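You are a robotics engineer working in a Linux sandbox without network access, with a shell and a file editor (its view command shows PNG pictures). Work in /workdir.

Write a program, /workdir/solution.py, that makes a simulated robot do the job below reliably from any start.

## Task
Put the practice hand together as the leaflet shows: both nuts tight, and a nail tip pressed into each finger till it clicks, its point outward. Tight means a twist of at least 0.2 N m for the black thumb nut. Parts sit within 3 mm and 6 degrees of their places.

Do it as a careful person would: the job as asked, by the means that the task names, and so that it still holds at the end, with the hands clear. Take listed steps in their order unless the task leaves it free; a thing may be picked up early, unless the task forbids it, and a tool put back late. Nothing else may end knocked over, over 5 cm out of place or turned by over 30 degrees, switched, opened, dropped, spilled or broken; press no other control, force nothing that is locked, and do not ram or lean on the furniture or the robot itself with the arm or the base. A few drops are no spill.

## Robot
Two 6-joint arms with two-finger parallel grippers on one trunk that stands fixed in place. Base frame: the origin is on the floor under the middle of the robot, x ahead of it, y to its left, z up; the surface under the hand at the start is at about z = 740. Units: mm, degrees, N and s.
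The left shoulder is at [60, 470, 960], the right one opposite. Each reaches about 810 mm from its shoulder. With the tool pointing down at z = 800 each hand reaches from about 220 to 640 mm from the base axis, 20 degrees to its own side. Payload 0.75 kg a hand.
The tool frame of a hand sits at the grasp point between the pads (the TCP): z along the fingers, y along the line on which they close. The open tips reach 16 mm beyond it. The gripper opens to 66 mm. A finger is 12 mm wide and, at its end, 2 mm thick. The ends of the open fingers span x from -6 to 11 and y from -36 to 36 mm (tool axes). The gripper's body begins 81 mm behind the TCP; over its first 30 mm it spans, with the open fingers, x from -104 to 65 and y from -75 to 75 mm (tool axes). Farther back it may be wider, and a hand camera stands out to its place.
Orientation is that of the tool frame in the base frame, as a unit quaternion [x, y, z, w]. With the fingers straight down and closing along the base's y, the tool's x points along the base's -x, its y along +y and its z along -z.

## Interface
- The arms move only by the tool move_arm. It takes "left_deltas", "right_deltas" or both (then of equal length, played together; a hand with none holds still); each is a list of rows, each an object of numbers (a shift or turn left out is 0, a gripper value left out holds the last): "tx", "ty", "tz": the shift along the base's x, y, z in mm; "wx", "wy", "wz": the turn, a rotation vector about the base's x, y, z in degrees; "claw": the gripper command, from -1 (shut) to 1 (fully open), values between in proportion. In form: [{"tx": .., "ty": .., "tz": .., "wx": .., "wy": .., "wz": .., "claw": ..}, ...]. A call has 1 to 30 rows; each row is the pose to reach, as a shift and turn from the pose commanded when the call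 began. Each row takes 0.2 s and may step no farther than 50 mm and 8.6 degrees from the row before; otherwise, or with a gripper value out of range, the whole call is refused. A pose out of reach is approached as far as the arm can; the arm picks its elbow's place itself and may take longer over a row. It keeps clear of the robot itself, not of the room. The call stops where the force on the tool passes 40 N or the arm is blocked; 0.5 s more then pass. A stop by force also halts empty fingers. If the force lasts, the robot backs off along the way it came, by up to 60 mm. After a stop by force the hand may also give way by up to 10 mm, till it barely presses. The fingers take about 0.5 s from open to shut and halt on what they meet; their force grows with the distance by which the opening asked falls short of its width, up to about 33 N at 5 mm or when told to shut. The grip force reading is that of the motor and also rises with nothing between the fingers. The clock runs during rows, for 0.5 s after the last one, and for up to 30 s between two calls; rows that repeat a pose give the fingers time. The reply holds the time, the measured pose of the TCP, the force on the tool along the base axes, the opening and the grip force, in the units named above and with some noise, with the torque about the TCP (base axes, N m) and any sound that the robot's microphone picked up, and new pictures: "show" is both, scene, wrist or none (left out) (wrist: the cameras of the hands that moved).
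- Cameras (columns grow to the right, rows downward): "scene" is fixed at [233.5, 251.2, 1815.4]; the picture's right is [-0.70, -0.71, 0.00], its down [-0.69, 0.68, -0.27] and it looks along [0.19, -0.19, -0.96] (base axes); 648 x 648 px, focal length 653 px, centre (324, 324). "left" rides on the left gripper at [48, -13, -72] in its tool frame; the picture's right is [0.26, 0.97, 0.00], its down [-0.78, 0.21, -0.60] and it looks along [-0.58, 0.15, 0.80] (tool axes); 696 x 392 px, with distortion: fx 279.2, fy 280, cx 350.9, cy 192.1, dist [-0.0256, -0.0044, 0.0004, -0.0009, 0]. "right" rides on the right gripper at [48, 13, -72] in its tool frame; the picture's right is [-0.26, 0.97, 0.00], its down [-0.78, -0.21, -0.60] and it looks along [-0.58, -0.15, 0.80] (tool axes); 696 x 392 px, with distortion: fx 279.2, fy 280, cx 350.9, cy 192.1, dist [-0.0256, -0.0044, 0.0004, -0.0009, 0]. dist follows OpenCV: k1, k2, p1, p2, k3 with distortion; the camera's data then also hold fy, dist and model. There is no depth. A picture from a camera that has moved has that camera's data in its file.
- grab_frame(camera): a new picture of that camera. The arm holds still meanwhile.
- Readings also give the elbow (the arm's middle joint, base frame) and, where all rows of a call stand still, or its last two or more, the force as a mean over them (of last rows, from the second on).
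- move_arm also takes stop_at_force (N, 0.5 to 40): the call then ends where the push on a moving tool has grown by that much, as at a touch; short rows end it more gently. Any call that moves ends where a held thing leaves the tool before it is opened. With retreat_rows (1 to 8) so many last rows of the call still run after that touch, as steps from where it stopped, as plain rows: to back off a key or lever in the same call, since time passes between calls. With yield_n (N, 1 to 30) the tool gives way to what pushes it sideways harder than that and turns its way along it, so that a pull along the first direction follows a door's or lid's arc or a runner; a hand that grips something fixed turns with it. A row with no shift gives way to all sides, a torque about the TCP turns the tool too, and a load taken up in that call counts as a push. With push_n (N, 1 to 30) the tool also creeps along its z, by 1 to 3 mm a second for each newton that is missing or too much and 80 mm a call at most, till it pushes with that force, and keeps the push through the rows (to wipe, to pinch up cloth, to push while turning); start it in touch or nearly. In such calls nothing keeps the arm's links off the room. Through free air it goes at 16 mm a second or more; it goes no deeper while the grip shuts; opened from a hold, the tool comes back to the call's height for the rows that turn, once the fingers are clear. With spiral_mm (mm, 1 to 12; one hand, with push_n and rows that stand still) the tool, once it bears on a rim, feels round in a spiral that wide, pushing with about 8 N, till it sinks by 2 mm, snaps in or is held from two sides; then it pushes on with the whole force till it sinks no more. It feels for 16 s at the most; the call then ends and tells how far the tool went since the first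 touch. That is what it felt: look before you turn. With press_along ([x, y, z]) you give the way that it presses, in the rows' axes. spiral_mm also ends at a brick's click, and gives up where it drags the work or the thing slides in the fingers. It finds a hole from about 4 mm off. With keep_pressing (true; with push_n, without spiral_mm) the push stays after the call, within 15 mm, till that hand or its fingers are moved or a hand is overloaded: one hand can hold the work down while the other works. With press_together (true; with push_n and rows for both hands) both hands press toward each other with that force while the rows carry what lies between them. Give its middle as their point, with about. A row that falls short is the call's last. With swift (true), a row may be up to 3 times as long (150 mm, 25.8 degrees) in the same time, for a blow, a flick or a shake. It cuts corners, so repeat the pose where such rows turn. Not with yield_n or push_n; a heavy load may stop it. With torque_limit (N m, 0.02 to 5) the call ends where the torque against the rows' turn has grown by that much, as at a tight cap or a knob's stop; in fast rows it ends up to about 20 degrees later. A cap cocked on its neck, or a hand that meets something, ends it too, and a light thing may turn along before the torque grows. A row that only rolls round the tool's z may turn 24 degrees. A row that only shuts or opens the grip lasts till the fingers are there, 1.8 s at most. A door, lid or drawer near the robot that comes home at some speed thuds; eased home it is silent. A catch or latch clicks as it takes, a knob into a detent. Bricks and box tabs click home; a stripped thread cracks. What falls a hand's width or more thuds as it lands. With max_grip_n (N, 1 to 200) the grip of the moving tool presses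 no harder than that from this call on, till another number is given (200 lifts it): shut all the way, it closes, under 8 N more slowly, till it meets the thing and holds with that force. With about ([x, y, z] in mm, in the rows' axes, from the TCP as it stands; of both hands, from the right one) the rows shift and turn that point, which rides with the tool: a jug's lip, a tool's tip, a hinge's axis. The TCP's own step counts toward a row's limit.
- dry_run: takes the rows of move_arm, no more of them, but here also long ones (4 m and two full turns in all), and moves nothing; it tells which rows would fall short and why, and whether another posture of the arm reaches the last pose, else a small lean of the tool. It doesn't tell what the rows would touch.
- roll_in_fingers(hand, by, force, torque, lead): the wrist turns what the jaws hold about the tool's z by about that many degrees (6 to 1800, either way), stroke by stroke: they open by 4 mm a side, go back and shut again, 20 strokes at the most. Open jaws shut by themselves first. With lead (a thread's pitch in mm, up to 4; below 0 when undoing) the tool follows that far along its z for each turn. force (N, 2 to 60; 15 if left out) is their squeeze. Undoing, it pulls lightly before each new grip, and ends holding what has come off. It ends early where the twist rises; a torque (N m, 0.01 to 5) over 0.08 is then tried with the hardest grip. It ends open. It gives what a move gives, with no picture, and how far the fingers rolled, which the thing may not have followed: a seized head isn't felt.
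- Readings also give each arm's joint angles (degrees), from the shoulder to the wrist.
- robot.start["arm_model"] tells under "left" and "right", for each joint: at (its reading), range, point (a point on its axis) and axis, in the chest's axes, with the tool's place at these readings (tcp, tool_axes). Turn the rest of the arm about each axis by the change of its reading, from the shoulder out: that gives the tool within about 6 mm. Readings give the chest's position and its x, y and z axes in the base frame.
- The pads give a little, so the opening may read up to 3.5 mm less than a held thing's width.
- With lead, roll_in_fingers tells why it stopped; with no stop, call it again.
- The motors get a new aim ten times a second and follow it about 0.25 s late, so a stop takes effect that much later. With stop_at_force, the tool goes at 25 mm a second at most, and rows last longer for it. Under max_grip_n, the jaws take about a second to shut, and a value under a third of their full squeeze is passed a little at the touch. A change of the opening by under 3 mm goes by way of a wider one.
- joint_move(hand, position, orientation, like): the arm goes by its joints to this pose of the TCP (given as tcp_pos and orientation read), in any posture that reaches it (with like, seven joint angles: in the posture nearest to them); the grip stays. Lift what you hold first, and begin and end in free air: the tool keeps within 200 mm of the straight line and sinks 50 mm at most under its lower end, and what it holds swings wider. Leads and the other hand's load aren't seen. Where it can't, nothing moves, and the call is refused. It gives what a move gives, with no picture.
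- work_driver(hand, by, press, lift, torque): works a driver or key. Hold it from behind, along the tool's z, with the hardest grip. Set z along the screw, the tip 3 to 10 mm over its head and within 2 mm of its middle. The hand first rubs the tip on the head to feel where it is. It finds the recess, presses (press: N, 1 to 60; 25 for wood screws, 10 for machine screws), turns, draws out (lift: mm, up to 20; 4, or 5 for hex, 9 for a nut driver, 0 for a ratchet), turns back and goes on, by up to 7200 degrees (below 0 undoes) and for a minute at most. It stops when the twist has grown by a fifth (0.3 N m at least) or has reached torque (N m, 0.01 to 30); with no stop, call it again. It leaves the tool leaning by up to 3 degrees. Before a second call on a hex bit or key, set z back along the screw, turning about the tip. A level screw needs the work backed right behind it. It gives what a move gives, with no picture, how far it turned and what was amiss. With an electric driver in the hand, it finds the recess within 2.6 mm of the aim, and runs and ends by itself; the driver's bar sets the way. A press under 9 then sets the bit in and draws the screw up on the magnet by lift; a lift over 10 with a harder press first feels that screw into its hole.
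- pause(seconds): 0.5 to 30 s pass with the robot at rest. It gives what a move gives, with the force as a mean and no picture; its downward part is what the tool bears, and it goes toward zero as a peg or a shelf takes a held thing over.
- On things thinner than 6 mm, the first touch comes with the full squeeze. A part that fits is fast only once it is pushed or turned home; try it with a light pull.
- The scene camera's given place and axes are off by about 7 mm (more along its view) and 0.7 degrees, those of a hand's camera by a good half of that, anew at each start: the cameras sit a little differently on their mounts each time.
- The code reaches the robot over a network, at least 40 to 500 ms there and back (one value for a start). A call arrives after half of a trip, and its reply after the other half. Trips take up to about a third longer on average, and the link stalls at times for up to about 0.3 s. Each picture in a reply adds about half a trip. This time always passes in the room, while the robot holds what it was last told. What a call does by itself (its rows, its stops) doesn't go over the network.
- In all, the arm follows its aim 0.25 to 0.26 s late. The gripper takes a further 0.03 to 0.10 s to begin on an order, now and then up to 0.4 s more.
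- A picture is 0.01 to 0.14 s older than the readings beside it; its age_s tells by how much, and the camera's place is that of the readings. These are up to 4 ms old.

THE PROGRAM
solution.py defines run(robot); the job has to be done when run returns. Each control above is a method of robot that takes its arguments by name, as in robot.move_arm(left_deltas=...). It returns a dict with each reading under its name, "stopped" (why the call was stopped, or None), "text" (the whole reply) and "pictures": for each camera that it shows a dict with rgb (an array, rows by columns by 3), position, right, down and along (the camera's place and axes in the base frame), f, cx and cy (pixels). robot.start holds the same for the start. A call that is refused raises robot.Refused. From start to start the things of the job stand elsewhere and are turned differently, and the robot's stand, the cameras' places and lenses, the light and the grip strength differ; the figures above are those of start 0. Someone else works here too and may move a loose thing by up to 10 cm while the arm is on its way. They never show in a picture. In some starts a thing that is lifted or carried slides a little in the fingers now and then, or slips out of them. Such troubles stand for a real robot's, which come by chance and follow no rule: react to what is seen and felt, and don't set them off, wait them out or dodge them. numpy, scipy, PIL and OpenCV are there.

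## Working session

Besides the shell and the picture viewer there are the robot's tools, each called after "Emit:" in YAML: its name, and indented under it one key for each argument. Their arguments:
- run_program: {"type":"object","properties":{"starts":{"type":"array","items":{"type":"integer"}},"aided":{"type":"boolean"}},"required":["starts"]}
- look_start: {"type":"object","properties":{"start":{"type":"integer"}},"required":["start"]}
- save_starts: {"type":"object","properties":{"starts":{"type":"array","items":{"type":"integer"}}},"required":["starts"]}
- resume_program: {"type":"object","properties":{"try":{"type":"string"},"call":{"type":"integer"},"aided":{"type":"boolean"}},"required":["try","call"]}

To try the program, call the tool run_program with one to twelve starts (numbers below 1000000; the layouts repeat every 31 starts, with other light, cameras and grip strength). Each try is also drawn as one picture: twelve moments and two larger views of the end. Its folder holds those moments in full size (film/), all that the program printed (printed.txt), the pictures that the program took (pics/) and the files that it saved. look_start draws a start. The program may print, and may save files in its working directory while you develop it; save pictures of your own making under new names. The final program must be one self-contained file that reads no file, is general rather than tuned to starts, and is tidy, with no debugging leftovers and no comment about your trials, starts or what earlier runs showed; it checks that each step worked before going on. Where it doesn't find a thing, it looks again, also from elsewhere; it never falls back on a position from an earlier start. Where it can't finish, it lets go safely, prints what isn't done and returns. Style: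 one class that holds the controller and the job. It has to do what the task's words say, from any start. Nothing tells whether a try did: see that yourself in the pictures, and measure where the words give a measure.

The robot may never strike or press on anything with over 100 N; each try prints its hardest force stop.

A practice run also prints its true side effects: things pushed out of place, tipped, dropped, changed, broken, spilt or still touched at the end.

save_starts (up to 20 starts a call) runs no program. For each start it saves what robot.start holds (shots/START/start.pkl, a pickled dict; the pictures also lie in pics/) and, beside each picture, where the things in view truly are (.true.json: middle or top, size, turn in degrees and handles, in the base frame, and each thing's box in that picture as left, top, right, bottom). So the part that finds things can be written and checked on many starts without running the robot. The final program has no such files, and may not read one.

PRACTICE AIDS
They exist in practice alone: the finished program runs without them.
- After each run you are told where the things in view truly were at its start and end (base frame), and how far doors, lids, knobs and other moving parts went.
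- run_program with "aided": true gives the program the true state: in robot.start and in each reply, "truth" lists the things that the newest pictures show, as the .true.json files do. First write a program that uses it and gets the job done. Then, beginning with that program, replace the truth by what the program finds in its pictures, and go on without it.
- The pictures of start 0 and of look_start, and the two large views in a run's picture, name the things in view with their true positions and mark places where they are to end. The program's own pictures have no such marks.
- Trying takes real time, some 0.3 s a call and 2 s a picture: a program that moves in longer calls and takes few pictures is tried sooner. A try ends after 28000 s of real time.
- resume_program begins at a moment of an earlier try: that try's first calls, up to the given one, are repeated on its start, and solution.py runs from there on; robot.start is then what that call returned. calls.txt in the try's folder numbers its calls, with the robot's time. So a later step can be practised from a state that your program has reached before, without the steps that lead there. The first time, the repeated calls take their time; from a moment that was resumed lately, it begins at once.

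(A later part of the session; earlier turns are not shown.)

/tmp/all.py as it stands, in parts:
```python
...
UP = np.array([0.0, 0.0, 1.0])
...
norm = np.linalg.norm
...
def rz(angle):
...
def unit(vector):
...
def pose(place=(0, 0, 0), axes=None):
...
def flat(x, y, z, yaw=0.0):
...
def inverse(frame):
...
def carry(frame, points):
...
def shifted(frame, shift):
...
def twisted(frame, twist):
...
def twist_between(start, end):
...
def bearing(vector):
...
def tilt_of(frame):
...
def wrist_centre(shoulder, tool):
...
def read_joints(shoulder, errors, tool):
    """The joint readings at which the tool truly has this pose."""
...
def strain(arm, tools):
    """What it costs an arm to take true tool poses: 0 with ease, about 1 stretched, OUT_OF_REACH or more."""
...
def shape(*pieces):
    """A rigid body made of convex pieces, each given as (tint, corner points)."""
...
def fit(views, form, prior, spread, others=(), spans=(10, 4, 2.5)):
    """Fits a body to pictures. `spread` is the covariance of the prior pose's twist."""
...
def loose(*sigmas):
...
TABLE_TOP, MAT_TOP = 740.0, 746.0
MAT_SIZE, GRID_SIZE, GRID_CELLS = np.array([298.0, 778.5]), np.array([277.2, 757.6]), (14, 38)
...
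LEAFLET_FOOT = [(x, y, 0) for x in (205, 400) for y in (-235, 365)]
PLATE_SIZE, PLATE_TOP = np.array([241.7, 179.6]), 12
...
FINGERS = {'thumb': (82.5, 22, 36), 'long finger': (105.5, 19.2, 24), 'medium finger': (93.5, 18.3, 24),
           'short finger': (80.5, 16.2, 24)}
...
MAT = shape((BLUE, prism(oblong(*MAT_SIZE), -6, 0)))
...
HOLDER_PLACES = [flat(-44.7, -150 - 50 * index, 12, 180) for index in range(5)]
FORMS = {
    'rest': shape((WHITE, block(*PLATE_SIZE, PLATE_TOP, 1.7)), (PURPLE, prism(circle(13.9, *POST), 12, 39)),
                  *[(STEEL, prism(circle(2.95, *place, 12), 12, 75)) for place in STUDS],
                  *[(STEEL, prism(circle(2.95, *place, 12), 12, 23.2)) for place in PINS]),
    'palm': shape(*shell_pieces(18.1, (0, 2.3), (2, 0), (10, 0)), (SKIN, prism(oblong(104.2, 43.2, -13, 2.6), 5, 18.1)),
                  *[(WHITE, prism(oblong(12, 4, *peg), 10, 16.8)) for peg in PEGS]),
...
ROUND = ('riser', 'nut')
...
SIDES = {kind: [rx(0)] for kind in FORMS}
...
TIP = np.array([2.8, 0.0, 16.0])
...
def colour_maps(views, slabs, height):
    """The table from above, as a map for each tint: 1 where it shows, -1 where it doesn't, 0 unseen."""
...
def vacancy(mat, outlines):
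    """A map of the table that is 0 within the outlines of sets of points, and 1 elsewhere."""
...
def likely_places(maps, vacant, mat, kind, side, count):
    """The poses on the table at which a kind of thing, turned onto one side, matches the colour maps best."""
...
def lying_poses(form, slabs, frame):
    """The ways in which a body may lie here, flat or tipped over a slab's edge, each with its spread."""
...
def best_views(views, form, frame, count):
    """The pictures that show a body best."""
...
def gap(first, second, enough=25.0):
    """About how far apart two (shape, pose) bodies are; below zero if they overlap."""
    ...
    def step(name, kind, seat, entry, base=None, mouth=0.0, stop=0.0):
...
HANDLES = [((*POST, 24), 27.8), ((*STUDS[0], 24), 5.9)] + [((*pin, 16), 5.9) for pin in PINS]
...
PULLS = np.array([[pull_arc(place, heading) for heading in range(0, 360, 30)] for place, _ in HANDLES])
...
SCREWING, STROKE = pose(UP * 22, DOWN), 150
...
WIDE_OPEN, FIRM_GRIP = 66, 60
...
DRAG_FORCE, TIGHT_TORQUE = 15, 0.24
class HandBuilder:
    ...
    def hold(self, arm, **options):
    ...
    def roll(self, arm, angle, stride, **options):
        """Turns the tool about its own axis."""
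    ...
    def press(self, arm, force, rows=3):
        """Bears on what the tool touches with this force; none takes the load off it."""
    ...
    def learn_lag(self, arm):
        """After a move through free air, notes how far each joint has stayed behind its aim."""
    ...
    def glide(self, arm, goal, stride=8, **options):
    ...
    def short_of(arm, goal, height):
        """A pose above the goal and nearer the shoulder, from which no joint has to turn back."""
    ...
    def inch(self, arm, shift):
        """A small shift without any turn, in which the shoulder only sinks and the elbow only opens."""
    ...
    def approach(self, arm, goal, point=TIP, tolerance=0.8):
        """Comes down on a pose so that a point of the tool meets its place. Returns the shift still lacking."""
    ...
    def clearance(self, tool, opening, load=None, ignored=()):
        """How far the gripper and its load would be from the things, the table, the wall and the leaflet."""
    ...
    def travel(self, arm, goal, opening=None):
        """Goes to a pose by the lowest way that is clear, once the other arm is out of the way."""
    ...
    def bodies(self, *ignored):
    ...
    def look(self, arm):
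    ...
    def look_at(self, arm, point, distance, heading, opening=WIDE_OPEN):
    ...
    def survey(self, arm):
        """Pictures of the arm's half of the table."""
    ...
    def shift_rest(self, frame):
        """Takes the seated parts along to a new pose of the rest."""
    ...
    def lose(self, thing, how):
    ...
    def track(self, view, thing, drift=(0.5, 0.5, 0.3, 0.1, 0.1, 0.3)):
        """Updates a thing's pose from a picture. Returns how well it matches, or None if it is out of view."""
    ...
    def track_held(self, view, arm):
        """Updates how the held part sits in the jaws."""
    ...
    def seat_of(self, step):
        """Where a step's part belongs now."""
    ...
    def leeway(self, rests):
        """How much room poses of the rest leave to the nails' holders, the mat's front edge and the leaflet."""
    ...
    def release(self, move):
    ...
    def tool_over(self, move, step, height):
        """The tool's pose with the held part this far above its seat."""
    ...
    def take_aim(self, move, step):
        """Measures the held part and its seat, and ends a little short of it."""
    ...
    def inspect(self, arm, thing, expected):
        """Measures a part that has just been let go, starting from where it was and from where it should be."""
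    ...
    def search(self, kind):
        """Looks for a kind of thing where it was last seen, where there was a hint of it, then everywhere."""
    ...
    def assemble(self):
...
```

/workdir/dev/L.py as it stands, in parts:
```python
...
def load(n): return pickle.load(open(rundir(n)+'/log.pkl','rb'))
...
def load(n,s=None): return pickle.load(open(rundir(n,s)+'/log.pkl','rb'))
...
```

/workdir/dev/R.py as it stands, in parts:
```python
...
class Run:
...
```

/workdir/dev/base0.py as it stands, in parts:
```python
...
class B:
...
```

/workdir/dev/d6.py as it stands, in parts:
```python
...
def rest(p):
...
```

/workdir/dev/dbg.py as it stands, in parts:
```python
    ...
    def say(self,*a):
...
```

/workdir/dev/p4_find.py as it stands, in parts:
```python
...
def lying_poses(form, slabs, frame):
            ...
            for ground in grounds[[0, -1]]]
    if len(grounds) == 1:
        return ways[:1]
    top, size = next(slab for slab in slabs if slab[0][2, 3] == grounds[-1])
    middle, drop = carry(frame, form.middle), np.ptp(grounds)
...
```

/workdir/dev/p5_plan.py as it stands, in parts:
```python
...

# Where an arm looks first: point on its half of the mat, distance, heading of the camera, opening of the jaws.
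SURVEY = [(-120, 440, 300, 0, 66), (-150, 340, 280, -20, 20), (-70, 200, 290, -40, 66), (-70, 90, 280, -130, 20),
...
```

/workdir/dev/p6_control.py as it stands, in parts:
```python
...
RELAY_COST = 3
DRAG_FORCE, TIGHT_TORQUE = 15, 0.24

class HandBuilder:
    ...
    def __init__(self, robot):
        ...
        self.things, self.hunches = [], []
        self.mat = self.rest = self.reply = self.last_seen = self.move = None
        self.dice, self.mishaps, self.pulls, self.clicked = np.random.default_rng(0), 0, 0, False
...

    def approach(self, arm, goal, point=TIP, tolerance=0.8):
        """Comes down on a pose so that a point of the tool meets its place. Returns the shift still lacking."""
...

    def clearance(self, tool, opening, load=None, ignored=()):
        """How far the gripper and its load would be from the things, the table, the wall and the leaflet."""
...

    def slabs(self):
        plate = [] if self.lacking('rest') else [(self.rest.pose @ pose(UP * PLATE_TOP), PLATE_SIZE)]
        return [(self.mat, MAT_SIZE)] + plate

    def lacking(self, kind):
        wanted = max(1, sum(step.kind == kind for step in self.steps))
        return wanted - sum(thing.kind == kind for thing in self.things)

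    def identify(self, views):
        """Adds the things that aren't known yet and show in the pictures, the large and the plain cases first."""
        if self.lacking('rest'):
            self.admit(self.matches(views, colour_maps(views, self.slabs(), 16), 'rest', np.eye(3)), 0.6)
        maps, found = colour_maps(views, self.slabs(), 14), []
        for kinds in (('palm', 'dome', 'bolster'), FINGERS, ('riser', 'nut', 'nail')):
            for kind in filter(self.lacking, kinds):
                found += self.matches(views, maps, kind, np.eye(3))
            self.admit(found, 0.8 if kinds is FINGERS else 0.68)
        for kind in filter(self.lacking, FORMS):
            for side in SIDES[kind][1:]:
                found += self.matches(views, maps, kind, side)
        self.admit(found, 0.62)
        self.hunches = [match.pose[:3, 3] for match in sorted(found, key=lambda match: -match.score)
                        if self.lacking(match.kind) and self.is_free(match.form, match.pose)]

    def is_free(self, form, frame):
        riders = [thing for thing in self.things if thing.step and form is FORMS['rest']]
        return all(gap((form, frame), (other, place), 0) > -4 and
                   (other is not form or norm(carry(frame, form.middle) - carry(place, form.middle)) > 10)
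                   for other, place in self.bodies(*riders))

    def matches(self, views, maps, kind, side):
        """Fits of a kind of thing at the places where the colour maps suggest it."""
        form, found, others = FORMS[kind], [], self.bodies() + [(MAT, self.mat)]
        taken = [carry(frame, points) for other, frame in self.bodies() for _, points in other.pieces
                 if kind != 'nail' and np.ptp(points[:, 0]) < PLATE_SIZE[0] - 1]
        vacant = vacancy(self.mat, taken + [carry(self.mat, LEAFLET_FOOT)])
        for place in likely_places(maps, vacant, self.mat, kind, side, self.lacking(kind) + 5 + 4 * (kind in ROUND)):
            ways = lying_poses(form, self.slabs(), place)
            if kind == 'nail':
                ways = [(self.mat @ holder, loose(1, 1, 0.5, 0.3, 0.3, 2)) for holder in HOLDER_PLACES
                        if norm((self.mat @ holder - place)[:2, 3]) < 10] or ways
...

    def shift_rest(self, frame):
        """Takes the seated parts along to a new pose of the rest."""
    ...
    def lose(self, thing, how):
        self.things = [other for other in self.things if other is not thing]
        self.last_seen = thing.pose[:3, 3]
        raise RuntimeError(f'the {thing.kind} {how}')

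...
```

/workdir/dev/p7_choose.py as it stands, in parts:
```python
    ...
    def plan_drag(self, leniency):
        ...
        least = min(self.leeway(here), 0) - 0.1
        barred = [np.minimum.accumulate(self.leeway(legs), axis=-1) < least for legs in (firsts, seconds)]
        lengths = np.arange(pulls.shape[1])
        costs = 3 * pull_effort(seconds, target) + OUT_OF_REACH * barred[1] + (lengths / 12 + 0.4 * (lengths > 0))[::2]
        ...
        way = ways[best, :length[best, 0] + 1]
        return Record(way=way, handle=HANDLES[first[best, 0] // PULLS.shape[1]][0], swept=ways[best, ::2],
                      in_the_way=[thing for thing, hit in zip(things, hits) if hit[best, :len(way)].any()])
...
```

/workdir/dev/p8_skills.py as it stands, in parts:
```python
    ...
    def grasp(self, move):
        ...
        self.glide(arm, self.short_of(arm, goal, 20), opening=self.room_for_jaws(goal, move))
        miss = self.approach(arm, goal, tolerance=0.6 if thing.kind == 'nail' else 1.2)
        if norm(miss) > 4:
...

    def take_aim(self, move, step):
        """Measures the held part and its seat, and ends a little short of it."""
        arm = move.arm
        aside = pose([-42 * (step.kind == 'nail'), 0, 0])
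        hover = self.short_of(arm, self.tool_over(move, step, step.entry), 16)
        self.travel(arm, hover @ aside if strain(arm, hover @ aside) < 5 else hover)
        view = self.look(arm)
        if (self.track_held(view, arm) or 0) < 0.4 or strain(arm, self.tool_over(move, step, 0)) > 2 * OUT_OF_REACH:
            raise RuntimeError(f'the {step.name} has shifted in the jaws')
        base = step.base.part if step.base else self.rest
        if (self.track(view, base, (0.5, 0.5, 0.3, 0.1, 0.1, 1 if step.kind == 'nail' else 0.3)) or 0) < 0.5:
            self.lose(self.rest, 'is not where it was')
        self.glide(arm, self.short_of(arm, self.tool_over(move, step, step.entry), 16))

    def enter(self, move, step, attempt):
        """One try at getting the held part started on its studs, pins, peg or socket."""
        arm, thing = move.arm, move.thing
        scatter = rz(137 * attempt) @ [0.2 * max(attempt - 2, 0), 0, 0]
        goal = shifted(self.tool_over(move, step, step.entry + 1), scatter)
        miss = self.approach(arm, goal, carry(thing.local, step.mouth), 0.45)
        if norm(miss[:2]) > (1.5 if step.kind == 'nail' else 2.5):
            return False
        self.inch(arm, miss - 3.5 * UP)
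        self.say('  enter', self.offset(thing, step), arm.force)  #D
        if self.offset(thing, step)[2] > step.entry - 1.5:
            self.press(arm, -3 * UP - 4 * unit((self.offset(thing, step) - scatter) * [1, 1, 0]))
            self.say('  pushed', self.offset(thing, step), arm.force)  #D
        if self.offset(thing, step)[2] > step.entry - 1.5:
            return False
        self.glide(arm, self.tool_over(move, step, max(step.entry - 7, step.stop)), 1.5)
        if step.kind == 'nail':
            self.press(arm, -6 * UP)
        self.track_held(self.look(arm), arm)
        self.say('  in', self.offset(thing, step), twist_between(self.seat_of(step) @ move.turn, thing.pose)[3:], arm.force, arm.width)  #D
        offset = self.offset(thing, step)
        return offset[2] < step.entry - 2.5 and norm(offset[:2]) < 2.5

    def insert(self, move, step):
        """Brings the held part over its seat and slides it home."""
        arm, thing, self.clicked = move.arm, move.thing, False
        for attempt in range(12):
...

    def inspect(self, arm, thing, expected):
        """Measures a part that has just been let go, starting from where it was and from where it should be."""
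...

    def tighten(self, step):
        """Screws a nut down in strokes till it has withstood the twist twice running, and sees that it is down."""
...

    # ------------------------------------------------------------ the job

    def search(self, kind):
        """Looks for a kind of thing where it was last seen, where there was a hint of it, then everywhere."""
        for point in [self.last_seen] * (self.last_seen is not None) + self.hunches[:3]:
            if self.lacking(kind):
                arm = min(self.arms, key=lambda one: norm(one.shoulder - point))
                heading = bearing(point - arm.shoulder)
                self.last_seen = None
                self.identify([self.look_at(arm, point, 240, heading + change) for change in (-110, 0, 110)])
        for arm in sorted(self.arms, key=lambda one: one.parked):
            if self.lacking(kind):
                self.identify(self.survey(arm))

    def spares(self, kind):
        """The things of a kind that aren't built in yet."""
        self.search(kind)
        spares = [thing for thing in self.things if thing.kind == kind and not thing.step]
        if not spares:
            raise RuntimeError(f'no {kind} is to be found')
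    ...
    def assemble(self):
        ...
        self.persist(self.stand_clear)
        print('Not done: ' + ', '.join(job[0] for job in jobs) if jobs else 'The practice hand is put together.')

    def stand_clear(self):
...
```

```bash
cd /workdir/dev
grep -E "seated 3 \[[^ ]+ [^ ]+ (23.35|2.07|1.76)" ../runs/024*/trace.txt | cut -c1-120; W=200 bash tr.sh 24 2 192 246 "track"; W=200 bash tr.sh 24 2 500 670 "track|closed"
```

```text
../runs/024_start147/trace.txt:[161 324] seated 3 [-2.73 1.21 1.76] [1.2 -3.3 1.9] 47.5
../runs/024_start16/trace.txt:[537 981] seated 3 [-0.5 -0.13 2.07] [1.8 0.9 6.5] 11.9
../runs/024_start7/trace.txt:[229 458] seated 3 [1.11 -2.75 23.35] [-0.3 0. 5.] 59.1
192 final 0.9 [-0.09 -0.17 -0.06 -0.32 -0.16 0.07]
192 MOVE front riser 1.0 right [0. 0. 8.] [13. -23. 59.] [436.8 45.8 757.6 -1.5 0.] 
199 approach [1.2 1.4 -7.3] [1. 0.4 -2.5] [0.5 -0.4 -0.5] [0.1 0.1 -0.]
200 closed 26.6 32.7 [-0.45 -1.09 -1.02 -0.13 0.44 -0.19]
212 approach [3. -2.4 -5.9] [1. -0.4 -3.3] [0.7 0.3 -1.4] [0. 0.5 -0.1] [-1. 1. -0.3] [-1.2 0.9 -0.4] [-1.2 1. -0.4] [-0.3 -0.3 0.4]
213 enter [1.31 1.71 63.71] [-2.6 -4.9 2.]
214 pushed [1.11 1.66 63.59] [0.8 1.8 5.9]
226 approach [3.2 0.7 -6.9] [1.3 0.2 -2.] [-0.5 0.1 -1.8] [-1.1 -0.5 0.] [-1.8 -1.4 -0.3] [-2. -1.5 -0.3] [-2.3 -1.3 -0.5] [-0.5 0.1 -0.]
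227 enter [2.68 2.03 63.55] [-1.8 -4.8 1.3]
228 pushed [1.84 2.03 63.57] [1.4 0.9 5.9]
235 approach [2.7 0.1 -7.] [1.6 0.3 -2.4] [-0.1 -0.1 -0.6] [-0.2 0.1 -0.1]
236 enter [0.64 0.87 62.48] [-3.4 -7.3 1.4]
237 pushed [-0.7 -0.62 59.1] [1.1 0.9 1.9]
239 in [-0.09 0.03 55.28] [0.24 0.13 -0.] [1.1 2. 1.9] 26.6
241 seated 3 [0.54 0.43 0.04] [-2.6 -4.1 4.2] 26.6
246 final 0.9 [0.29 -0.1 0.18 -0.02 0.42 -0.11]
246 MOVE bolster 1.1 left [0. 0. 14.] [-28. 0. 178.] [405.3 -58.1 757.6 -16.5 0.1] 
500 approach [3.3 1.4 -6.9] [1.6 0.2 -2.3] [0.1 -0. -0.5] [0. -0.1 0.]
511 approach [3. 0.8 -6.4] [1.8 2. -2.] [-1. 1.9 -1.1] [-1.1 1. -1.] [-1.2 0.2 -1.1] [-1.1 0.1 0.6] [-0.2 0.1 0.7]
512 enter [0.84 1.2 11.92] [-4.9 -7.7 1.1]
514 in [1.03 1.38 8.21] [0.41 -0.38 -0.18] [1.4 2. 1.6] 23.3
515 seated 3 [1.08 0.98 5.71] [-5.8 -6.4 3.1] 23.3
520 final 0.76 [0. 0.52 -0.42 -0.37 0.27 -0.06]
528 approach [3. 0.3 -7.2] [1.3 0.3 -2.8] [0.5 -0.1 -0.3] [-0.1 -0. 0.1]
531 stroke [8.97 -6.26 -24.92] 149.0 [0.08, 0.06, 0.1] 23.3 33.2 0
536 stroke [0.39 -0.54 0.05] 151.0 [-0.14, -0.17, 0.09] 24.4 32.8 0
541 stroke [1.13 -1.56 1.21] 151.0 [-0.1, -0.12, 0.11] 24.8 33.0 0
546 stroke [0.71 -0.75 0.93] 150.0 [0.02, -0.11, 0.09] 22.9 33.2 0
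551 stroke [0.4 -1.58 1.42] 150.0 [0.24, -0.09, 0.1] 24.4 32.3 0
557 approach [2.7 -0.2 -7.8] [0.7 -0.1 -3.4] [0.6 -0.2 -0.3] [0.2 0. 0.2]
560 stroke [1.57 -2.61 1.8] 150.0 [0.14, 0.07, 0.09] 24.4 32.6 0
565 stroke [-0.31 -1.25 0.24] 151.0 [0.12, -0.12, 0.14] 22.9 32.8 0
570 stroke [0.02 -1.78 0.62] 3.0 [0.12, 0.08, -0.31] 24.4 32.8 1
577 approach [2.1 -1.5 -7.] [1.4 -0.6 -1.8] [0.6 -0.3 -0.4] [-0. -0.1 -0.1]
580 stroke [1.41 -2.22 0.] -143.0 [0.02, 0.16, -0.36] 22.9 33.2 2
582 TIGHT 0.36 23.7
586 final 0.9 [0.13 0.33 -0.09 -0.08 0.01 0.05]
586 MOVE front nut 1.1 right [0. 0. 6.] [-3. -25. -15.] [435.3 48.5 807.6 74.2 0.] 
594 approach [4.4 -0.4 -7.5] [2. 0.1 -2.3] [1.2 0.1 -0.4] [0.3 -0.1 0.3]
602 approach [3.1 -0.6 -7.1] [1.5 -0.8 -1.8] [-0. 0.1 -0.6] [-0.4 0.1 -0.5]
603 enter [0.44 0.53 13.69] [-8. -10.1 3.4]
604 pushed [-0.89 -1.61 10.2] [1.3 2.3 2.8]
606 in [-0.46 -0.56 6.6] [-0.48 0.51 0.23] [-2.5 -4.3 6.4] 23.3
607 seated 3 [-0.58 -0.58 6.6] [1. 0.8 6.6] 23.3
612 final 0.8 [0.13 0.2 -0.74 -0.31 0.13 -0.3]
620 approach [2.5 0.5 -8.1] [1.1 0.4 -1.8] [-0. 0.2 0.] [0.1 0.1 0.]
623 stroke [6.53 -6.67 -24.52] 149.0 [-0.25, 0.07, 0.1] 23.3 33.1 0
628 stroke [-0.07 -0.19 0.43] 150.0 [-0.23, 0.02, 0.1] 24.8 32.8 0
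633 stroke [0.01 0.12 0.33] 150.0 [-0.16, -0.07, 0.09] 24.1 33.4 0
638 stroke [0.54 -0.01 0.62] 151.0 [-0.06, 0.09, 0.1] 23.3 32.6 0
643 stroke [-0.3 0.13 0.46] 150.0 [0.2, 0.06, 0.05] 24.8 33.4 0
648 stroke [-0.18 -0.57 1.62] 150.0 [0.04, 0.06, 0.13] 23.7 33.4 0
653 stroke [0.16 -1.12 2.02] 150.0 [0.11, 0.1, 0.1] 24.1 33.1 0
658 stroke [-0.22 0.73 0.95] -31.0 [0.07, 0.15, -0.51] 22.9 32.9 1
664 stroke [-0.64 0. 0.46] -102.0 [0.12, 0.19, -0.33] 22.9 32.9 2
666 TIGHT 0.36 20.0
670 final 0.85 [0.16 0.39 -0.21 -0.05 -0.04 -0.19]
670 MOVE nail of the thumb 0.9 right [0.8 0. 0.5] [16. -0. 179.] [349.6 46.8 796.9 -155.5 0.5] 
```

```bash
cd /workdir/dev && python3 - <<'EOF'
import re,glob,numpy as np,pickle
np.set_printoptions(precision=2,suppress=True,linewidth=200)
P=[];F=[]
for f in glob.glob('/workdir/runs/02[45]*/trace.txt'):
    for l in open(f):
        if 'approach' in l:
            v=[np.array(x.split(),float) for x in re.findall(r'\[([^\]]*)\]',l)[1:-1]]
            for a,b in zip(v,v[1:]):
                if a[2]>-1.3: P.append(np.r_[a,b])
            F.append(next((a for a in v if a[2]>-1.3),v[-1]))
P=np.array(P);F=np.array(F); n0=np.hypot(*P[:,:2].T); n1=np.hypot(*P[:,3:5].T)
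for lo,hi in((0,.4),(.4,.6),(.6,.8),(.8,1.1),(1.1,1.6),(1.6,9)):
    m=(n0>=lo)&(n0<hi); print(lo,hi,m.sum(),n0[m].mean().round(2),n1[m].mean().round(2),(n1[m]<n0[m]).mean().round(2))
print(len(F),np.percentile(F,[5,25,50,75,95],axis=0).T)
d=pickle.load(open('/workdir/runs/024_start2/log.pkl','rb'))
for i in list(range(562,585)):
    l=d['log'][i]; r=l['reply']; print(i+1,l['control'][:5],[k for k in l['kw'] if k in('torque_limit','max_grip_n')],r['left_joint angles'][6],r['left_moment'][2],r['left_gripper_width'],(r['stopped'] or '')[:70])
EOF
W=200 bash tr.sh 24 7 206 234 "closed"
```

```text
0 0.4 21 0.22 0.39 0.24
0.4 0.6 38 0.5 0.66 0.29
0.6 0.8 40 0.68 0.64 0.62
0.8 1.1 43 0.92 0.85 0.65
1.1 1.6 43 1.33 1.14 0.53
1.6 9 18 2.37 2.04 0.67
170 [[-0.95 -0.2   0.25  0.7   1.2 ]
 [-0.8  -0.3   0.    0.3   0.75]
 [-1.15 -0.8  -0.5  -0.2   0.45]]
563 move_ [] 148.9 0.02 38.5 
564 move_ ['max_grip_n'] 148.9 0.05 22.9 
565 move_ ['torque_limit'] -150.6 0.14 22.9 
566 move_ [] -151.0 0.04 38.1 
567 move_ [] 149.0 -0.08 38.1 
568 move_ [] 149.2 0.03 38.1 
569 move_ ['max_grip_n'] 149.2 0.04 24.4 
570 move_ ['torque_limit'] -2.7 -0.31 24.4 stopped in row 16 (left hand): the torque grew by the amount asked; th
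571 joint [] -2.4 0.1 24.4 
572 move_ [] -2.4 0.04 38.5 
573 move_ [] 148.9 -0.08 38.5 
574 move_ [] 149.7 -0.06 38.5 
575 move_ [] 149.8 -0.1 38.5 
576 move_ [] 149.9 -0.07 38.5 
577 move_ [] 150.0 -0.02 38.5 
578 move_ [] 150.0 0.05 38.5 
579 move_ ['max_grip_n'] 150.0 0.01 22.9 
580 move_ ['torque_limit'] 142.7 -0.36 22.9 stopped in row 3 (left hand): the torque grew by the amount asked; the
581 joint [] 142.9 0.04 22.9 
582 move_ [] 123.6 0.36 23.7 
583 move_ [] 122.7 0.01 38.5 
584 move_ [] 122.7 0.04 38.5 
585 move_ [] 122.7 0.02 65.5 
206 track rest 0.98 106 [0.09 0.33 -0.09 0.02 -0.02 0.02]
206 final 0.99 [-1.06 0.54 -0.81 -0.01 -0.2 -0.19]
206 MOVE palm shell 0.1 left [-40. 0. 5.5] [0. 0. 0.] [375. 78.1 775.1 -90.1 0.1] 
209 track palm 0.85 185 [1.04 -0.48 -0.42 -0.22 -0.09 -0.03]
214 approach [2.5 -1.6 -8.5] [2.2 -0.1 -2.5] [1. 0.2 -0.7] [-0.7 0.4 -0.3] [-0.1 -0.2 0.2]
218 track palm 0.84 166 [0.11 -0. -0.23 0.31 0.12 0.39]
218 track rest 0.98 69 [0. -0.28 0.06 0.04 -0. -0.08]
224 approach [3.5 -0.5 -5.9] [2.5 -0.4 -1.8] [0.6 -0.3 0.1] [0.4 -0.2 -0.1] [-0.5 0.1 0.2] [-0.2 -0.3 0.]
225 enter [-0.35 -1.04 43.53] [-3.9 6.5 -0.6]
227 track palm 0.82 167 [-0.01 0.06 -0.33 0.51 0.03 0.01]
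227 in [0.98 -0.93 37.99] [0.63 0.13 0.04] [-0.4 -1.1 0.3] 58.9
229 seated 3 [1.11 -2.75 23.35] [-0.3 0. 5.] 59.1
234 track rest 0.82 88 [0.17 -0.42 0.08 -0.03 -0.01 0.05]
234 final 0.82 [0.5 -0.43 0.06 -0.21 0.26 0.21]
234 MOVE thumb 0.7 right [-31.25 0. 3.5] [16. -0. 179.] [315.8 49.9 785.6 -140. 0.3] 
```

```bash
cd /workdir/dev && python3 - <<'EOF'
import re,glob,numpy as np,collections
np.set_printoptions(precision=2,suppress=True,linewidth=200)
D=collections.defaultdict(list)
for f in glob.glob('/workdir/runs/02[45]*/trace.txt'):
    L=open(f).read().split('\n')
    for a,b,c in zip(L,L[1:],L[2:]):
        ma=re.search(r'track (\D+) ([\d.]+) (\d+)',a); mb=re.search(r'track (\D+) ([\d.]+) (\d+) \[([^\]]*)\] \[([^\]]*)\]',b)
        if ma and mb and 'approach' in c:
            D[ma.group(1).split()[-1],mb.group(1).split()[-1]].append([float(mb.group(2)),int(mb.group(3)),np.hypot(*np.array(mb.group(4).split(),float)[:2]),max(map(float,mb.group(5).split()[:2]))])
for k,v in D.items(): print(k,len(v),*np.percentile(v,[0,50,100],axis=0).T)
from R import *
r=Run(24,16); r.show([368,370,372,544],plain=True)
EOF
```

```text
('nail', 'finger') 27 [0.83 0.86 0.92] [87. 91. 98.] [0.14 0.32 1.8 ] [0.16 0.17 0.36]
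('riser', 'rest') 13 [0.93 0.99 1.  ] [111. 153. 191.] [0.12 0.45 0.74] [0.1  0.14 0.24]
('bolster', 'rest') 5 [0.9  0.92 0.95] [31. 37. 89.] [0.12 0.47 1.11] [0.12 0.49 0.51]
('palm', 'rest') 5 [0.98 0.98 0.99] [68. 73. 84.] [0.28 0.39 0.76] [0.2  0.23 0.28]
('thumb', 'palm') 5 [0.7  0.73 0.78] [ 91.  98. 117.] [0.86 0.96 1.4 ] [0.11 0.23 0.24]
('finger', 'palm') 19 [0.55 0.73 0.88] [ 30.  58. 188.] [0.1  0.54 2.12] [0.16 0.23 0.44]
('dome', 'rest') 1 [0.99 0.99 0.99] [73. 73. 73.] [0.97 0.97 0.97] [0.2 0.2 0.2]
('nut', 'rest') 2 [0.96 0.96 0.97] [57.  67.5 78. ] [0.33 0.38 0.43] [0.27 0.34 0.41]
('nail', 'thumb') 8 [0.77 0.93 0.93] [38.  46.5 93. ] [0.16 0.49 1.78] [0.24 0.3  0.44]
```

View /workdir/v/a.png

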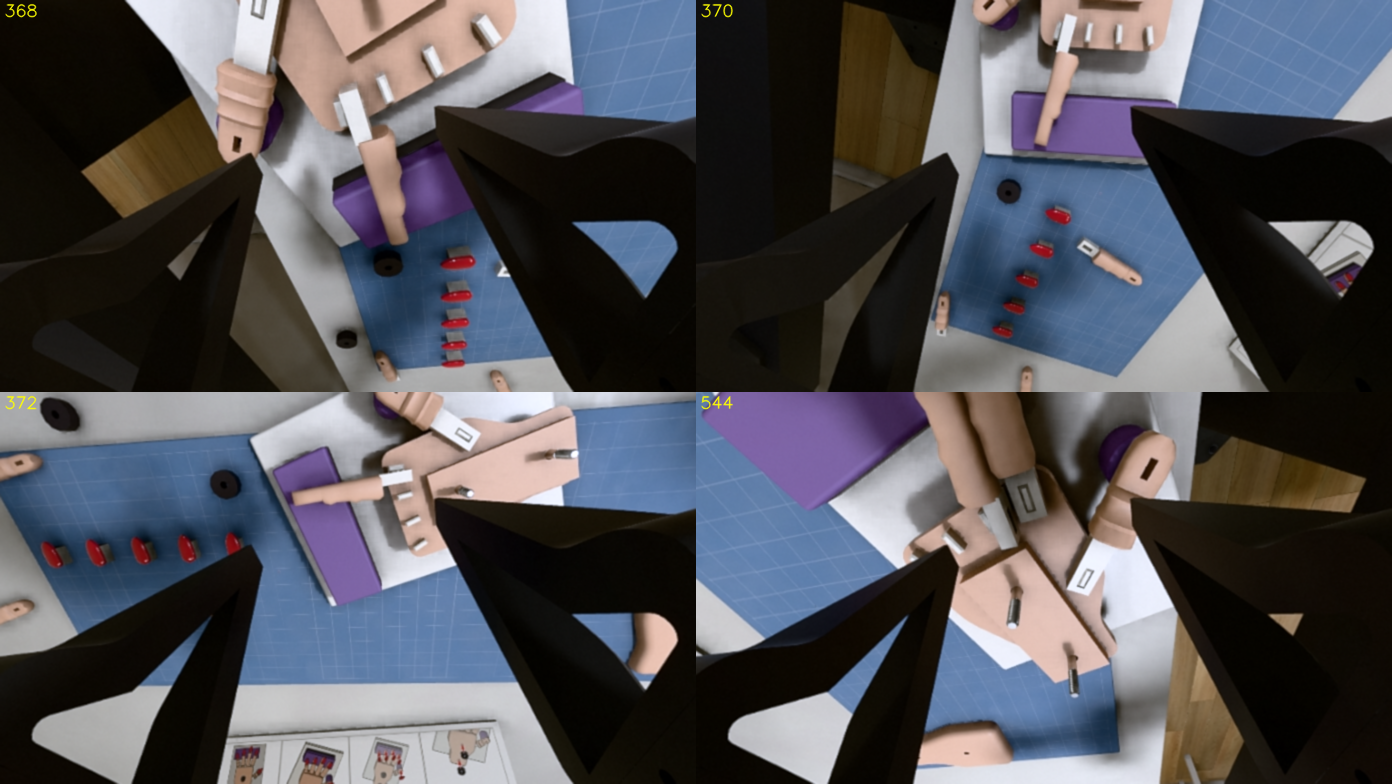

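```bash
cd /workdir/dev && python3 - <<'EOF'
from ed import *
sub(6,"    def approach(self","    def clearance",'''    def approach(self, arm, goal, point=TIP, tolerance=0.9):
        """Comes down on a pose so that a point of the tool meets its place. Returns the shift still lacking."""
        self.glide(arm, self.short_of(arm, goal, 7), 4)
        self.learn_lag(arm)
        outward = unit(wrist_centre(arm.shoulder, goal) * [1, 1, 0])
        trace = []  #D
        for _ in range(5):
            miss = carry(goal, point) - carry(arm.tool, point)
            trace.append((miss @ rz(bearing(outward))).round(1))  #D
            if miss[2] > -0.9 and norm((miss - outward * min(miss @ outward, 0))[:2]) < tolerance:
                break
            self.inch(arm, 0.7 * miss - 0.08 * outward * (miss @ outward))
        self.say('   approach', *trace, twist_between(arm.tool, goal)[3:].round(1))  #D
        return carry(goal, point) - carry(arm.tool, point)

''')
rep(6,"self.reply = self.last_seen = self.move = None","self.reply = self.lost = self.move = None")
sub(6,"    def slabs(self","    def shift_rest",'''    def slabs(self):
        """The flat tops on which a part may come to lie, from the lowest up."""
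        slabs = [(self.mat, MAT_SIZE)]
        if not self.lacking('rest'):
            slabs.append((self.rest.pose @ pose(UP * PLATE_TOP), PLATE_SIZE))
            slabs += [(thing.pose @ pose(thing.form.middle + thing.form.half * UP), 2 * thing.form.half[:2])
                      for thing in self.riders()]
        return sorted(slabs, key=lambda slab: slab[0][2, 3])

    def riders(self):
        return [thing for thing in self.things if thing.step]

    def lacking(self, kind):
        wanted = max(1, sum(step.kind == kind for step in self.steps))
        return wanted - sum(thing.kind == kind for thing in self.things)

    def identify(self, views):
        """Adds the things that aren't known yet and show in the pictures, the large and the plain cases first."""
        found = []
        if self.lost and self.lacking(self.lost.kind):
            found = [self.match(views, self.lost.kind, [(self.lost.pose, loose(4, 4, 3, 3, 3, 4))])]
            self.admit(found, 0.75)
        if self.lacking('rest'):
            self.admit(self.matches(views, colour_maps(views, self.slabs(), 16), 'rest', np.eye(3)), 0.6)
        maps = colour_maps(views, self.slabs(), 14)
        for thing in self.riders():
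            for tint, points in thing.form.pieces:
                maps[tint] = np.minimum(maps[tint], vacancy(self.mat, [carry(thing.pose, points)]))
        for kinds in (('palm', 'dome', 'bolster'), FINGERS, ('riser', 'nut', 'nail')):
            for kind in filter(self.lacking, kinds):
                found += self.matches(views, maps, kind, np.eye(3))
            self.admit(found, 0.8 if kinds is FINGERS else 0.68)
        for kind in filter(self.lacking, FORMS):
            for side in SIDES[kind][1:]:
                found += self.matches(views, maps, kind, side)
        self.admit(found, 0.72)
        found += [self.rummage(views, match) for match in self.doubtful(found)[:4]]
        self.admit(found, 0.64)
        self.hunches = [match.pose[:3, 3] for match in self.doubtful(found)]

    def is_free(self, kind, frame):
        """Whether a thing could be here without sharing its room with a known one."""
        form = FORMS[kind]
        raised = carry(frame, form.points)[:, 2].min() > MAT_TOP + PLATE_TOP - 3
        return all(gap((form, frame), (other, place), 0) > (-6.5 if raised else -4) and
                   (other is not form or norm(carry(frame, form.middle) - carry(place, form.middle)) > 10)
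                   for other, place in self.bodies(*(self.riders() if kind == 'rest' else [self.rest] * int(raised))))

    def match(self, views, kind, ways):
        """The best fit of a kind of thing from any of several (pose, spread) beginnings."""
        form, others = FORMS[kind], self.bodies() + [(MAT, self.mat)]
        chosen = best_views(views, form, ways[0][0], 3)
        best = max((fit(chosen, form, *way, others, (7, 3.5, 2.5)) for way in ways), key=lambda one: one.score)
        best.score *= min(1, best.count / 60)
        return Record(kind=kind, form=form, step=None, **vars(best))

    def matches(self, views, maps, kind, side):
        """Fits of a kind of thing at the places where the colour maps suggest it."""
        taken = [carry(frame, points) for other, frame in self.bodies(*self.riders()) for _, points in other.pieces
                 if kind != 'nail' and np.ptp(points[:, 0]) < PLATE_SIZE[0] - 1]
        vacant, found = vacancy(self.mat, taken + [carry(self.mat, LEAFLET_FOOT)]), []
        for place in likely_places(maps, vacant, self.mat, kind, side, self.lacking(kind) + 5 + 4 * (kind in ROUND)):
            ways = lying_poses(FORMS[kind], self.slabs(), place)
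            if kind == 'nail' and side[2, 2] > 0.99:
                ways = [(self.mat @ holder, loose(1, 1, 0.5, 0.3, 0.3, 2)) for holder in HOLDER_PLACES
                        if norm((self.mat @ holder - place)[:2, 3]) < 10] or ways
            ways = [way for way in ways if self.is_free(kind, way[0])]
            if ways:
                found.append(self.match(views, kind, ways))
        return found

    def rummage(self, views, match):
        """Improves a doubtful fit by beginning anew from odd poses round it."""
        for scale in np.linspace(1.6, 0.6, 20):
            middle = pose(match.form.middle)
            guess = twisted(match.pose @ middle, self.dice.normal(size=6) * scale * [3, 3, 5, 10, 10, 8])
            trial = self.match(views, match.kind, [(guess @ inverse(middle), loose(6, 6, 6, 12, 12, 12))])
            sunk = carry(trial.pose, trial.form.points)[:, 2].min() < TABLE_TOP - 2
            if trial.score > match.score and not sunk and self.is_free(trial.kind, trial.pose):
                match = trial
        return match

    def doubtful(self, matches):
        """The fits that may still be things that are lacking, the best first."""
        return [match for match in sorted(matches, key=lambda match: -match.score)
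                if match.score > 0 and self.lacking(match.kind) and self.is_free(match.kind, match.pose)]

    def admit(self, matches, least):
        for match in self.doubtful(matches):
            if match.score > least and self.doubtful([match]):
                self.things.append(match)
                if match.kind == 'rest':
                    self.shift_rest(match.pose)
                    self.rest = match
                self.say('found', match.kind, round(match.score, 2), self.where(match.pose))  #D

''')
rep(6,"        self.last_seen = thing.pose[:3, 3]\n","        self.lost, self.hunches = thing, [thing.pose[:3, 3]]\n")
rep(4,"""    if len(grounds) == 1:
        return ways[:1]
""","""    if grounds[-1] > MAT_TOP + 2 * PLATE_TOP:
        return [(shifted(frame, UP * (ground - points[:, 2].min() - 2)), loose(6, 6, 4, 10, 10, 6))
                for ground in np.unique(grounds // 4 * 4 + 2)]
    if len(grounds) == 1:
        return ways[:1]
""")
sub(8,"    def search(self","    def spares",'''    def search(self, kind):
        """Looks for a kind of thing where it was last seen or there is a hint of it, and all over the table."""
        visited = []
        for surveyor in [None, None, *sorted(self.arms, key=lambda one: one.parked), None, None, None]:
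            hunches = [point for point in self.hunches if all(norm(point - other) > 40 for other in visited)]
            if not self.lacking(kind):
                break
            if surveyor:
                self.identify(self.survey(surveyor))
            elif hunches:
                arm = min(self.arms, key=lambda one: norm(one.shoulder - hunches[0]) + 60 * one.parked)
                heading = bearing(hunches[0] - arm.shoulder)
                visited.append(hunches[0])
                self.identify([self.look_at(arm, hunches[0], 240, heading + change) for change in (-110, 0, 110)])
            self.hunches = self.hunches[:2] + hunches[:2]

''')
# drag planner: handles must be within reach
rep(7,"""        barred = [np.minimum.accumulate(self.leeway(legs), axis=-1) < least for legs in (firsts, seconds)]
""","""        handles = np.repeat([[*place, 1] for place, _ in HANDLES], PULLS.shape[1], axis=0)[:, None, :, None]
        barred = []
        for legs in (firsts, seconds):
            stretch = [norm((legs @ handles)[..., :2, 0] - arm.shoulder[:2], axis=-1) for arm in self.arms]
            too_far = np.maximum.accumulate(stretch, axis=-1).min(axis=0) > 690 - 25 * min(self.mishaps, 3)
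            barred.append(too_far | (np.minimum.accumulate(self.leeway(legs), axis=-1) < least))
""")
rep(7,"handle=HANDLES[first[best, 0] // PULLS.shape[1]][0],","handle=handles[first[best, 0], 0, :3, 0],")
sub(8,"    def take_aim(self","    def inspect(self",'''    def take_aim(self, move, step):
        """Measures the held part and its seat, from aside if the one hides the other, and ends short of the seat."""
        arm, base, nail = move.arm, step.base.part if step.base else self.rest, step.kind == 'nail'
        scores = []
        for aside in ASIDES[nail:]:
            tool = self.short_of(arm, self.tool_over(move, step, step.entry), 16) @ pose(aside)
            if any(aside) and (strain(arm, tool) > 5 or self.clearance(tool, arm.width, arm.held) < 5):
                continue
            self.travel(arm, tool)
            view = self.look(arm)
            if (self.track_held(view, arm) or 0) < 0.4 or tilt_of(move.grip @ move.thing.local) > 25:
                raise RuntimeError(f'the {step.name} has shifted in the jaws')
            scores.append(self.track(view, base, (1, 1, 0.4, 0.1, 0.1, 1 if nail else 0.4)))
            if (scores[-1] or 0) > 0.55 and np.diag(base.spread)[:2].max() < 0.5 ** 2:
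                break
        if any(scores) and max(filter(None, scores)) < 0.45:
            self.lose(self.rest, 'is not where it was')
        hover = self.short_of(arm, self.tool_over(move, step, step.entry), 16)
        if norm(twist_between(arm.tool, hover)) > 5:
            self.glide(arm, hover, 12)

    def bear_down(self, move, step, forces, height, aim=0 * UP):
        """Presses the held part down and toward its place, ever harder. Returns True once it is below a height."""
        for force in forces:
            offset = self.offset(move.thing, step) - aim
            if offset[2] < height or self.clicked:
                break
            sideways = np.interp(norm(offset[:2]), (0.7, 1.2, 2.5), (0, 3, 5)) * unit(offset * [1, 1, 0])
            self.press(move.arm, -force * UP - sideways)
            self.say('  press', force, offset, '->', self.offset(move.thing, step), move.arm.force, move.arm.width)  #D
        return self.offset(move.thing, step)[2] < height or self.clicked

    def slide_on(self, move, step, attempt):
        """One try at getting the held part onto its studs, pins, peg or socket, and down to its seat."""
        arm, thing, nail = move.arm, move.thing, step.kind == 'nail'
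        scatter = rz(137 * attempt) @ [0.15 * max(attempt - 2, 0), 0, 0]
        goal = shifted(self.tool_over(move, step, step.entry + 1), scatter)
        miss = self.approach(arm, goal, carry(thing.local, step.mouth), 0.65)
        if norm(miss[:2]) > (1.5 if nail else 2.5):
            return False
        self.inch(arm, (miss[2] - 1.5) * UP)
        self.say('  enter', self.offset(thing, step), arm.force)  #D
        if not self.bear_down(move, step, (3, 7, 12) if nail else (3, 3.5), step.entry - 2, scatter):
            return False
        if not nail:
            self.glide(arm, self.tool_over(move, step, max(step.entry - 7, step.stop)), 1.5)
            self.bear_down(move, step, (3,), step.entry - 5)
        self.track_held(self.look(arm), arm)
        offset = self.offset(thing, step)
        self.say('  in', offset, twist_between(self.seat_of(step) @ move.turn, thing.pose)[3:], arm.force, arm.width)  #D
        if not self.clicked and (offset[2] > step.entry - (2 if nail else 3) or norm(offset[:2]) > 2.5):
            return False
        if nail:
            return self.bear_down(move, step, (12, 17, 22, 27, 32), -3) or self.offset(thing, step)[2] < step.stop + 1
        if offset[2] > step.stop + 3:
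            self.glide(arm, self.tool_over(move, step, step.stop), 4)
        return self.bear_down(move, step, (3, 6, 6, 10), step.stop + 1) or \\
            self.offset(thing, step)[2] < max(step.stop + 2, step.entry - 15)

    def insert(self, move, step):
        """Brings the held part over its seat, slides it home and lets go."""
        arm, thing, self.clicked = move.arm, move.thing, False
        for attempt in range(12):
            self.take_aim(move, step)
            if self.slide_on(move, step, attempt):
                break
            self.glide(arm, shifted(arm.tool, UP * (step.entry + 10 - self.offset(thing, step)[2])), 3)
        else:
            raise RuntimeError(f'the {step.name} does not go on')
        self.say('  seated', self.offset(thing, step))  #D
        self.release(move)
        self.inspect(arm, thing, self.seat_of(step) @ move.turn @ pose(UP * step.stop * (not self.clicked)))

''')
rep(5,"# Where an arm looks first","""# Where a tool goes, in its own axes, to see a seat past the part that it holds.
ASIDES = [(0, 0, 0), (-42, 0, 0), (-15, 70, -12), (-15, -70, -12), (-90, 0, -25), (45, 0, -25), (0, 0, 0)]
# Where an arm looks first""")
sub(8,"    def tighten(self","    # ------------------------------------------------------------ the job",'''    def wound_back(self, arm, step, inset=0.0):
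        """The tool round a nut, rolled back as far as it goes, with the nut `inset` mm along the jaws."""
        tool = pose(self.seat_of(step)[:3, 3]) @ SCREWING
        return tool @ flat(0, 0, 0, -STROKE - read_joints(arm.shoulder, arm.errors, tool)[5]) @ pose([-inset, 0, 0])

    def twist(self, arm):
        """The torque against the tool's clockwise roll."""
        return -arm.read[:3, 2] @ self.reply[arm.name + '_moment']

    def tighten(self, step):
        """Screws a nut down in strokes, then twists it as hard as the jaws can. Returns True if it is tight."""
        arm = min(self.arms, key=lambda one: strain(one, self.wound_back(one, step)))
        nut, seated, torque, friction = step.part, False, 0, []
        self.travel(arm, self.short_of(arm, self.wound_back(arm, step), 25), WIDE_OPEN)
        if (self.track(self.look(arm), self.rest, (1, 1, 0.4, 0.1, 0.1, 0.4)) or 1) < 0.45:
            self.lose(self.rest, 'is not where it was')
        self.hold(arm, opening=42)
        for _ in range(13):
            goal = self.wound_back(arm, step, TIP[0] if seated else 0.5)
            miss = carry(goal, TIP) - carry(arm.tool, TIP)
            if seated or norm(miss[:2]) > 2.5 or abs(miss[2]) > 4:
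                self.glide(arm, self.short_of(arm, goal, 14))
                self.approach(arm, goal)
            self.press(arm, 0 * UP, 1)
            self.hold(arm, opening=0, max_grip_n=FIRM_GRIP)
            if arm.width < 20:
                raise RuntimeError(f'the jaws missed the {step.name}')
            if seated:
                twists = []
                while len(twists) < 5 and arm.width > 21:
                    self.roll(arm, 14, 5)
                    twists.append(self.twist(arm) - np.median(friction))
                torque = np.median(twists[-3:] or 0)
                self.say('TIGHT', np.round(twists, 2), np.median(friction).round(2), arm.width, self.reply[arm.name + '_grip_force'])  #D
                self.probe(arm, step)  #D
                seated = torque > TIGHT_TORQUE / 2
            else:
                self.roll(arm, 2 * STROKE, 10.5, torque_limit=TIGHT_TORQUE)
                seated = bool(self.reply['stopped']) or self.twist(arm) > TIGHT_TORQUE
                self.say('  stroke', miss, arm.joints[5].round(), self.reply[arm.name + '_moment'], arm.width, seated)  #D
            self.hold(arm, opening=38)
            if torque > TIGHT_TORQUE:
                break
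            self.roll(arm, -STROKE - arm.joints[5], 23)
            friction.append(-self.twist(arm))
        self.glide(arm, shifted(arm.tool, UP * 30))
        self.hold(arm, opening=WIDE_OPEN)
        self.track(self.look(arm), nut, (0.3, 0.3, 4, 0.1, 0.1, 0.1))
        self.say('NOTE nut', self.offset(nut, step))  #D
        return torque > TIGHT_TORQUE and self.offset(nut, step)[2] < 3

''')
rep(6,"DRAG_FORCE, TIGHT_TORQUE = 15, 0.24","DRAG_FORCE, TIGHT_TORQUE = 15, 0.21")
rep(8,"""        print('Not done: ' + ', '.join(job[0] for job in jobs) if jobs else 'The practice hand is put together.')
""","""        print(f'Not done: {jobs[0][0]}, and the {len(jobs) - 1} steps after it.' if jobs else
              'The practice hand is put together.')
""")
rep(8,"tolerance=0.6 if thing.kind == 'nail' else 1.2","tolerance=0.7 if thing.kind == 'nail' else 1.2")
EOF
cat > e15.py <<'EOF'
def probe(self,arm,step):
    if step.name!='rear nut' or getattr(self,'probed',0): return
    self.probed=1; out=[]; j=arm.joints[5]
    for a in [-2]*5+[-4]*6+[4]*14:
        self.roll(arm,a,2); out.append(f'{arm.joints[5]-j:.0f}:{self.twist(arm):.2f}')
    self.say('  probe',*out)
Debug.probe=probe
def run(robot): guarded(robot,lambda b:b.assemble())
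EOF
cat > t19.py <<'EOF'
# offline re-identify: t19.py RUN START STATE_CALL view calls...
from R import *
import io,time
exec(open('/workdir/dev/dbg.py').read().split('class Pk(')[1].join(['class Pk(','']).split('class Debug')[0])
def load(r,n):
    b=object.__new__(Quiet); b.__dict__.update(Upk(io.BytesIO(r.log[n-r.first-1]['blob'])).load()); b.__dict__.setdefault('lost',None); return b
if __name__=='__main__':
    a=list(map(int,sys.argv[1:])); r=Run(a[0],a[1]); b=load(r,a[2]); vs=[r.view(i) for i in r.idx if a[2]<=i+r.first<a[3]]
    print(len(vs),[k for k in FORMS if b.lacking(k)]); t=time.time(); b.identify(vs); print(round(time.time()-t,1),np.round(b.hunches[:3]))
    mont([draw2(v,b.bodies()) for v in vs[:4]],'/workdir/v/a.png',2,1)
EOF
python3 t19.py 24 16 366 375; python3 - <<'EOF'
from t19 import *
r=Run(24,1); b=load(r,436); b.lost=b.rest; vs=[r.view(i) for i in r.idx if 433<=i<440]; print(len(vs),[k for k in FORMS if b.lacking(k)]); b.identify(vs)
b=load(r,436); b.identify(vs)
EOF
cat t13.py
```

```text
3 ['medium finger']
found medium finger 0.88 [342.6 -52. 795. -83.4 88.2]
14.9 []
3 ['rest']
found rest 0.95 [367.3 48. 745.1 -96. 0.3]
from R import *
import time
for a in sys.argv[1:]:
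    n,st=a.split(':'); r=Run(n,st); b=r.builder(); last=max(i for i in r.idx if not all(abs(e).sum()>0 for e in r.log[i]['before']['errors'])); vs=[r.view(i) for i in r.idx if i<=last]
    b.say=lambda *a:0; t=time.time(); b.identify(vs)
    print(a,round(time.time()-t),' '.join(f"{t.kind[:3]}{t.score*100:.0f}"+(f"/{tilt_of(t.pose):.0f}" if tilt_of(t.pose)>3 else '') for t in b.things),[k for k in FORMS if b.lacking(k)])
```

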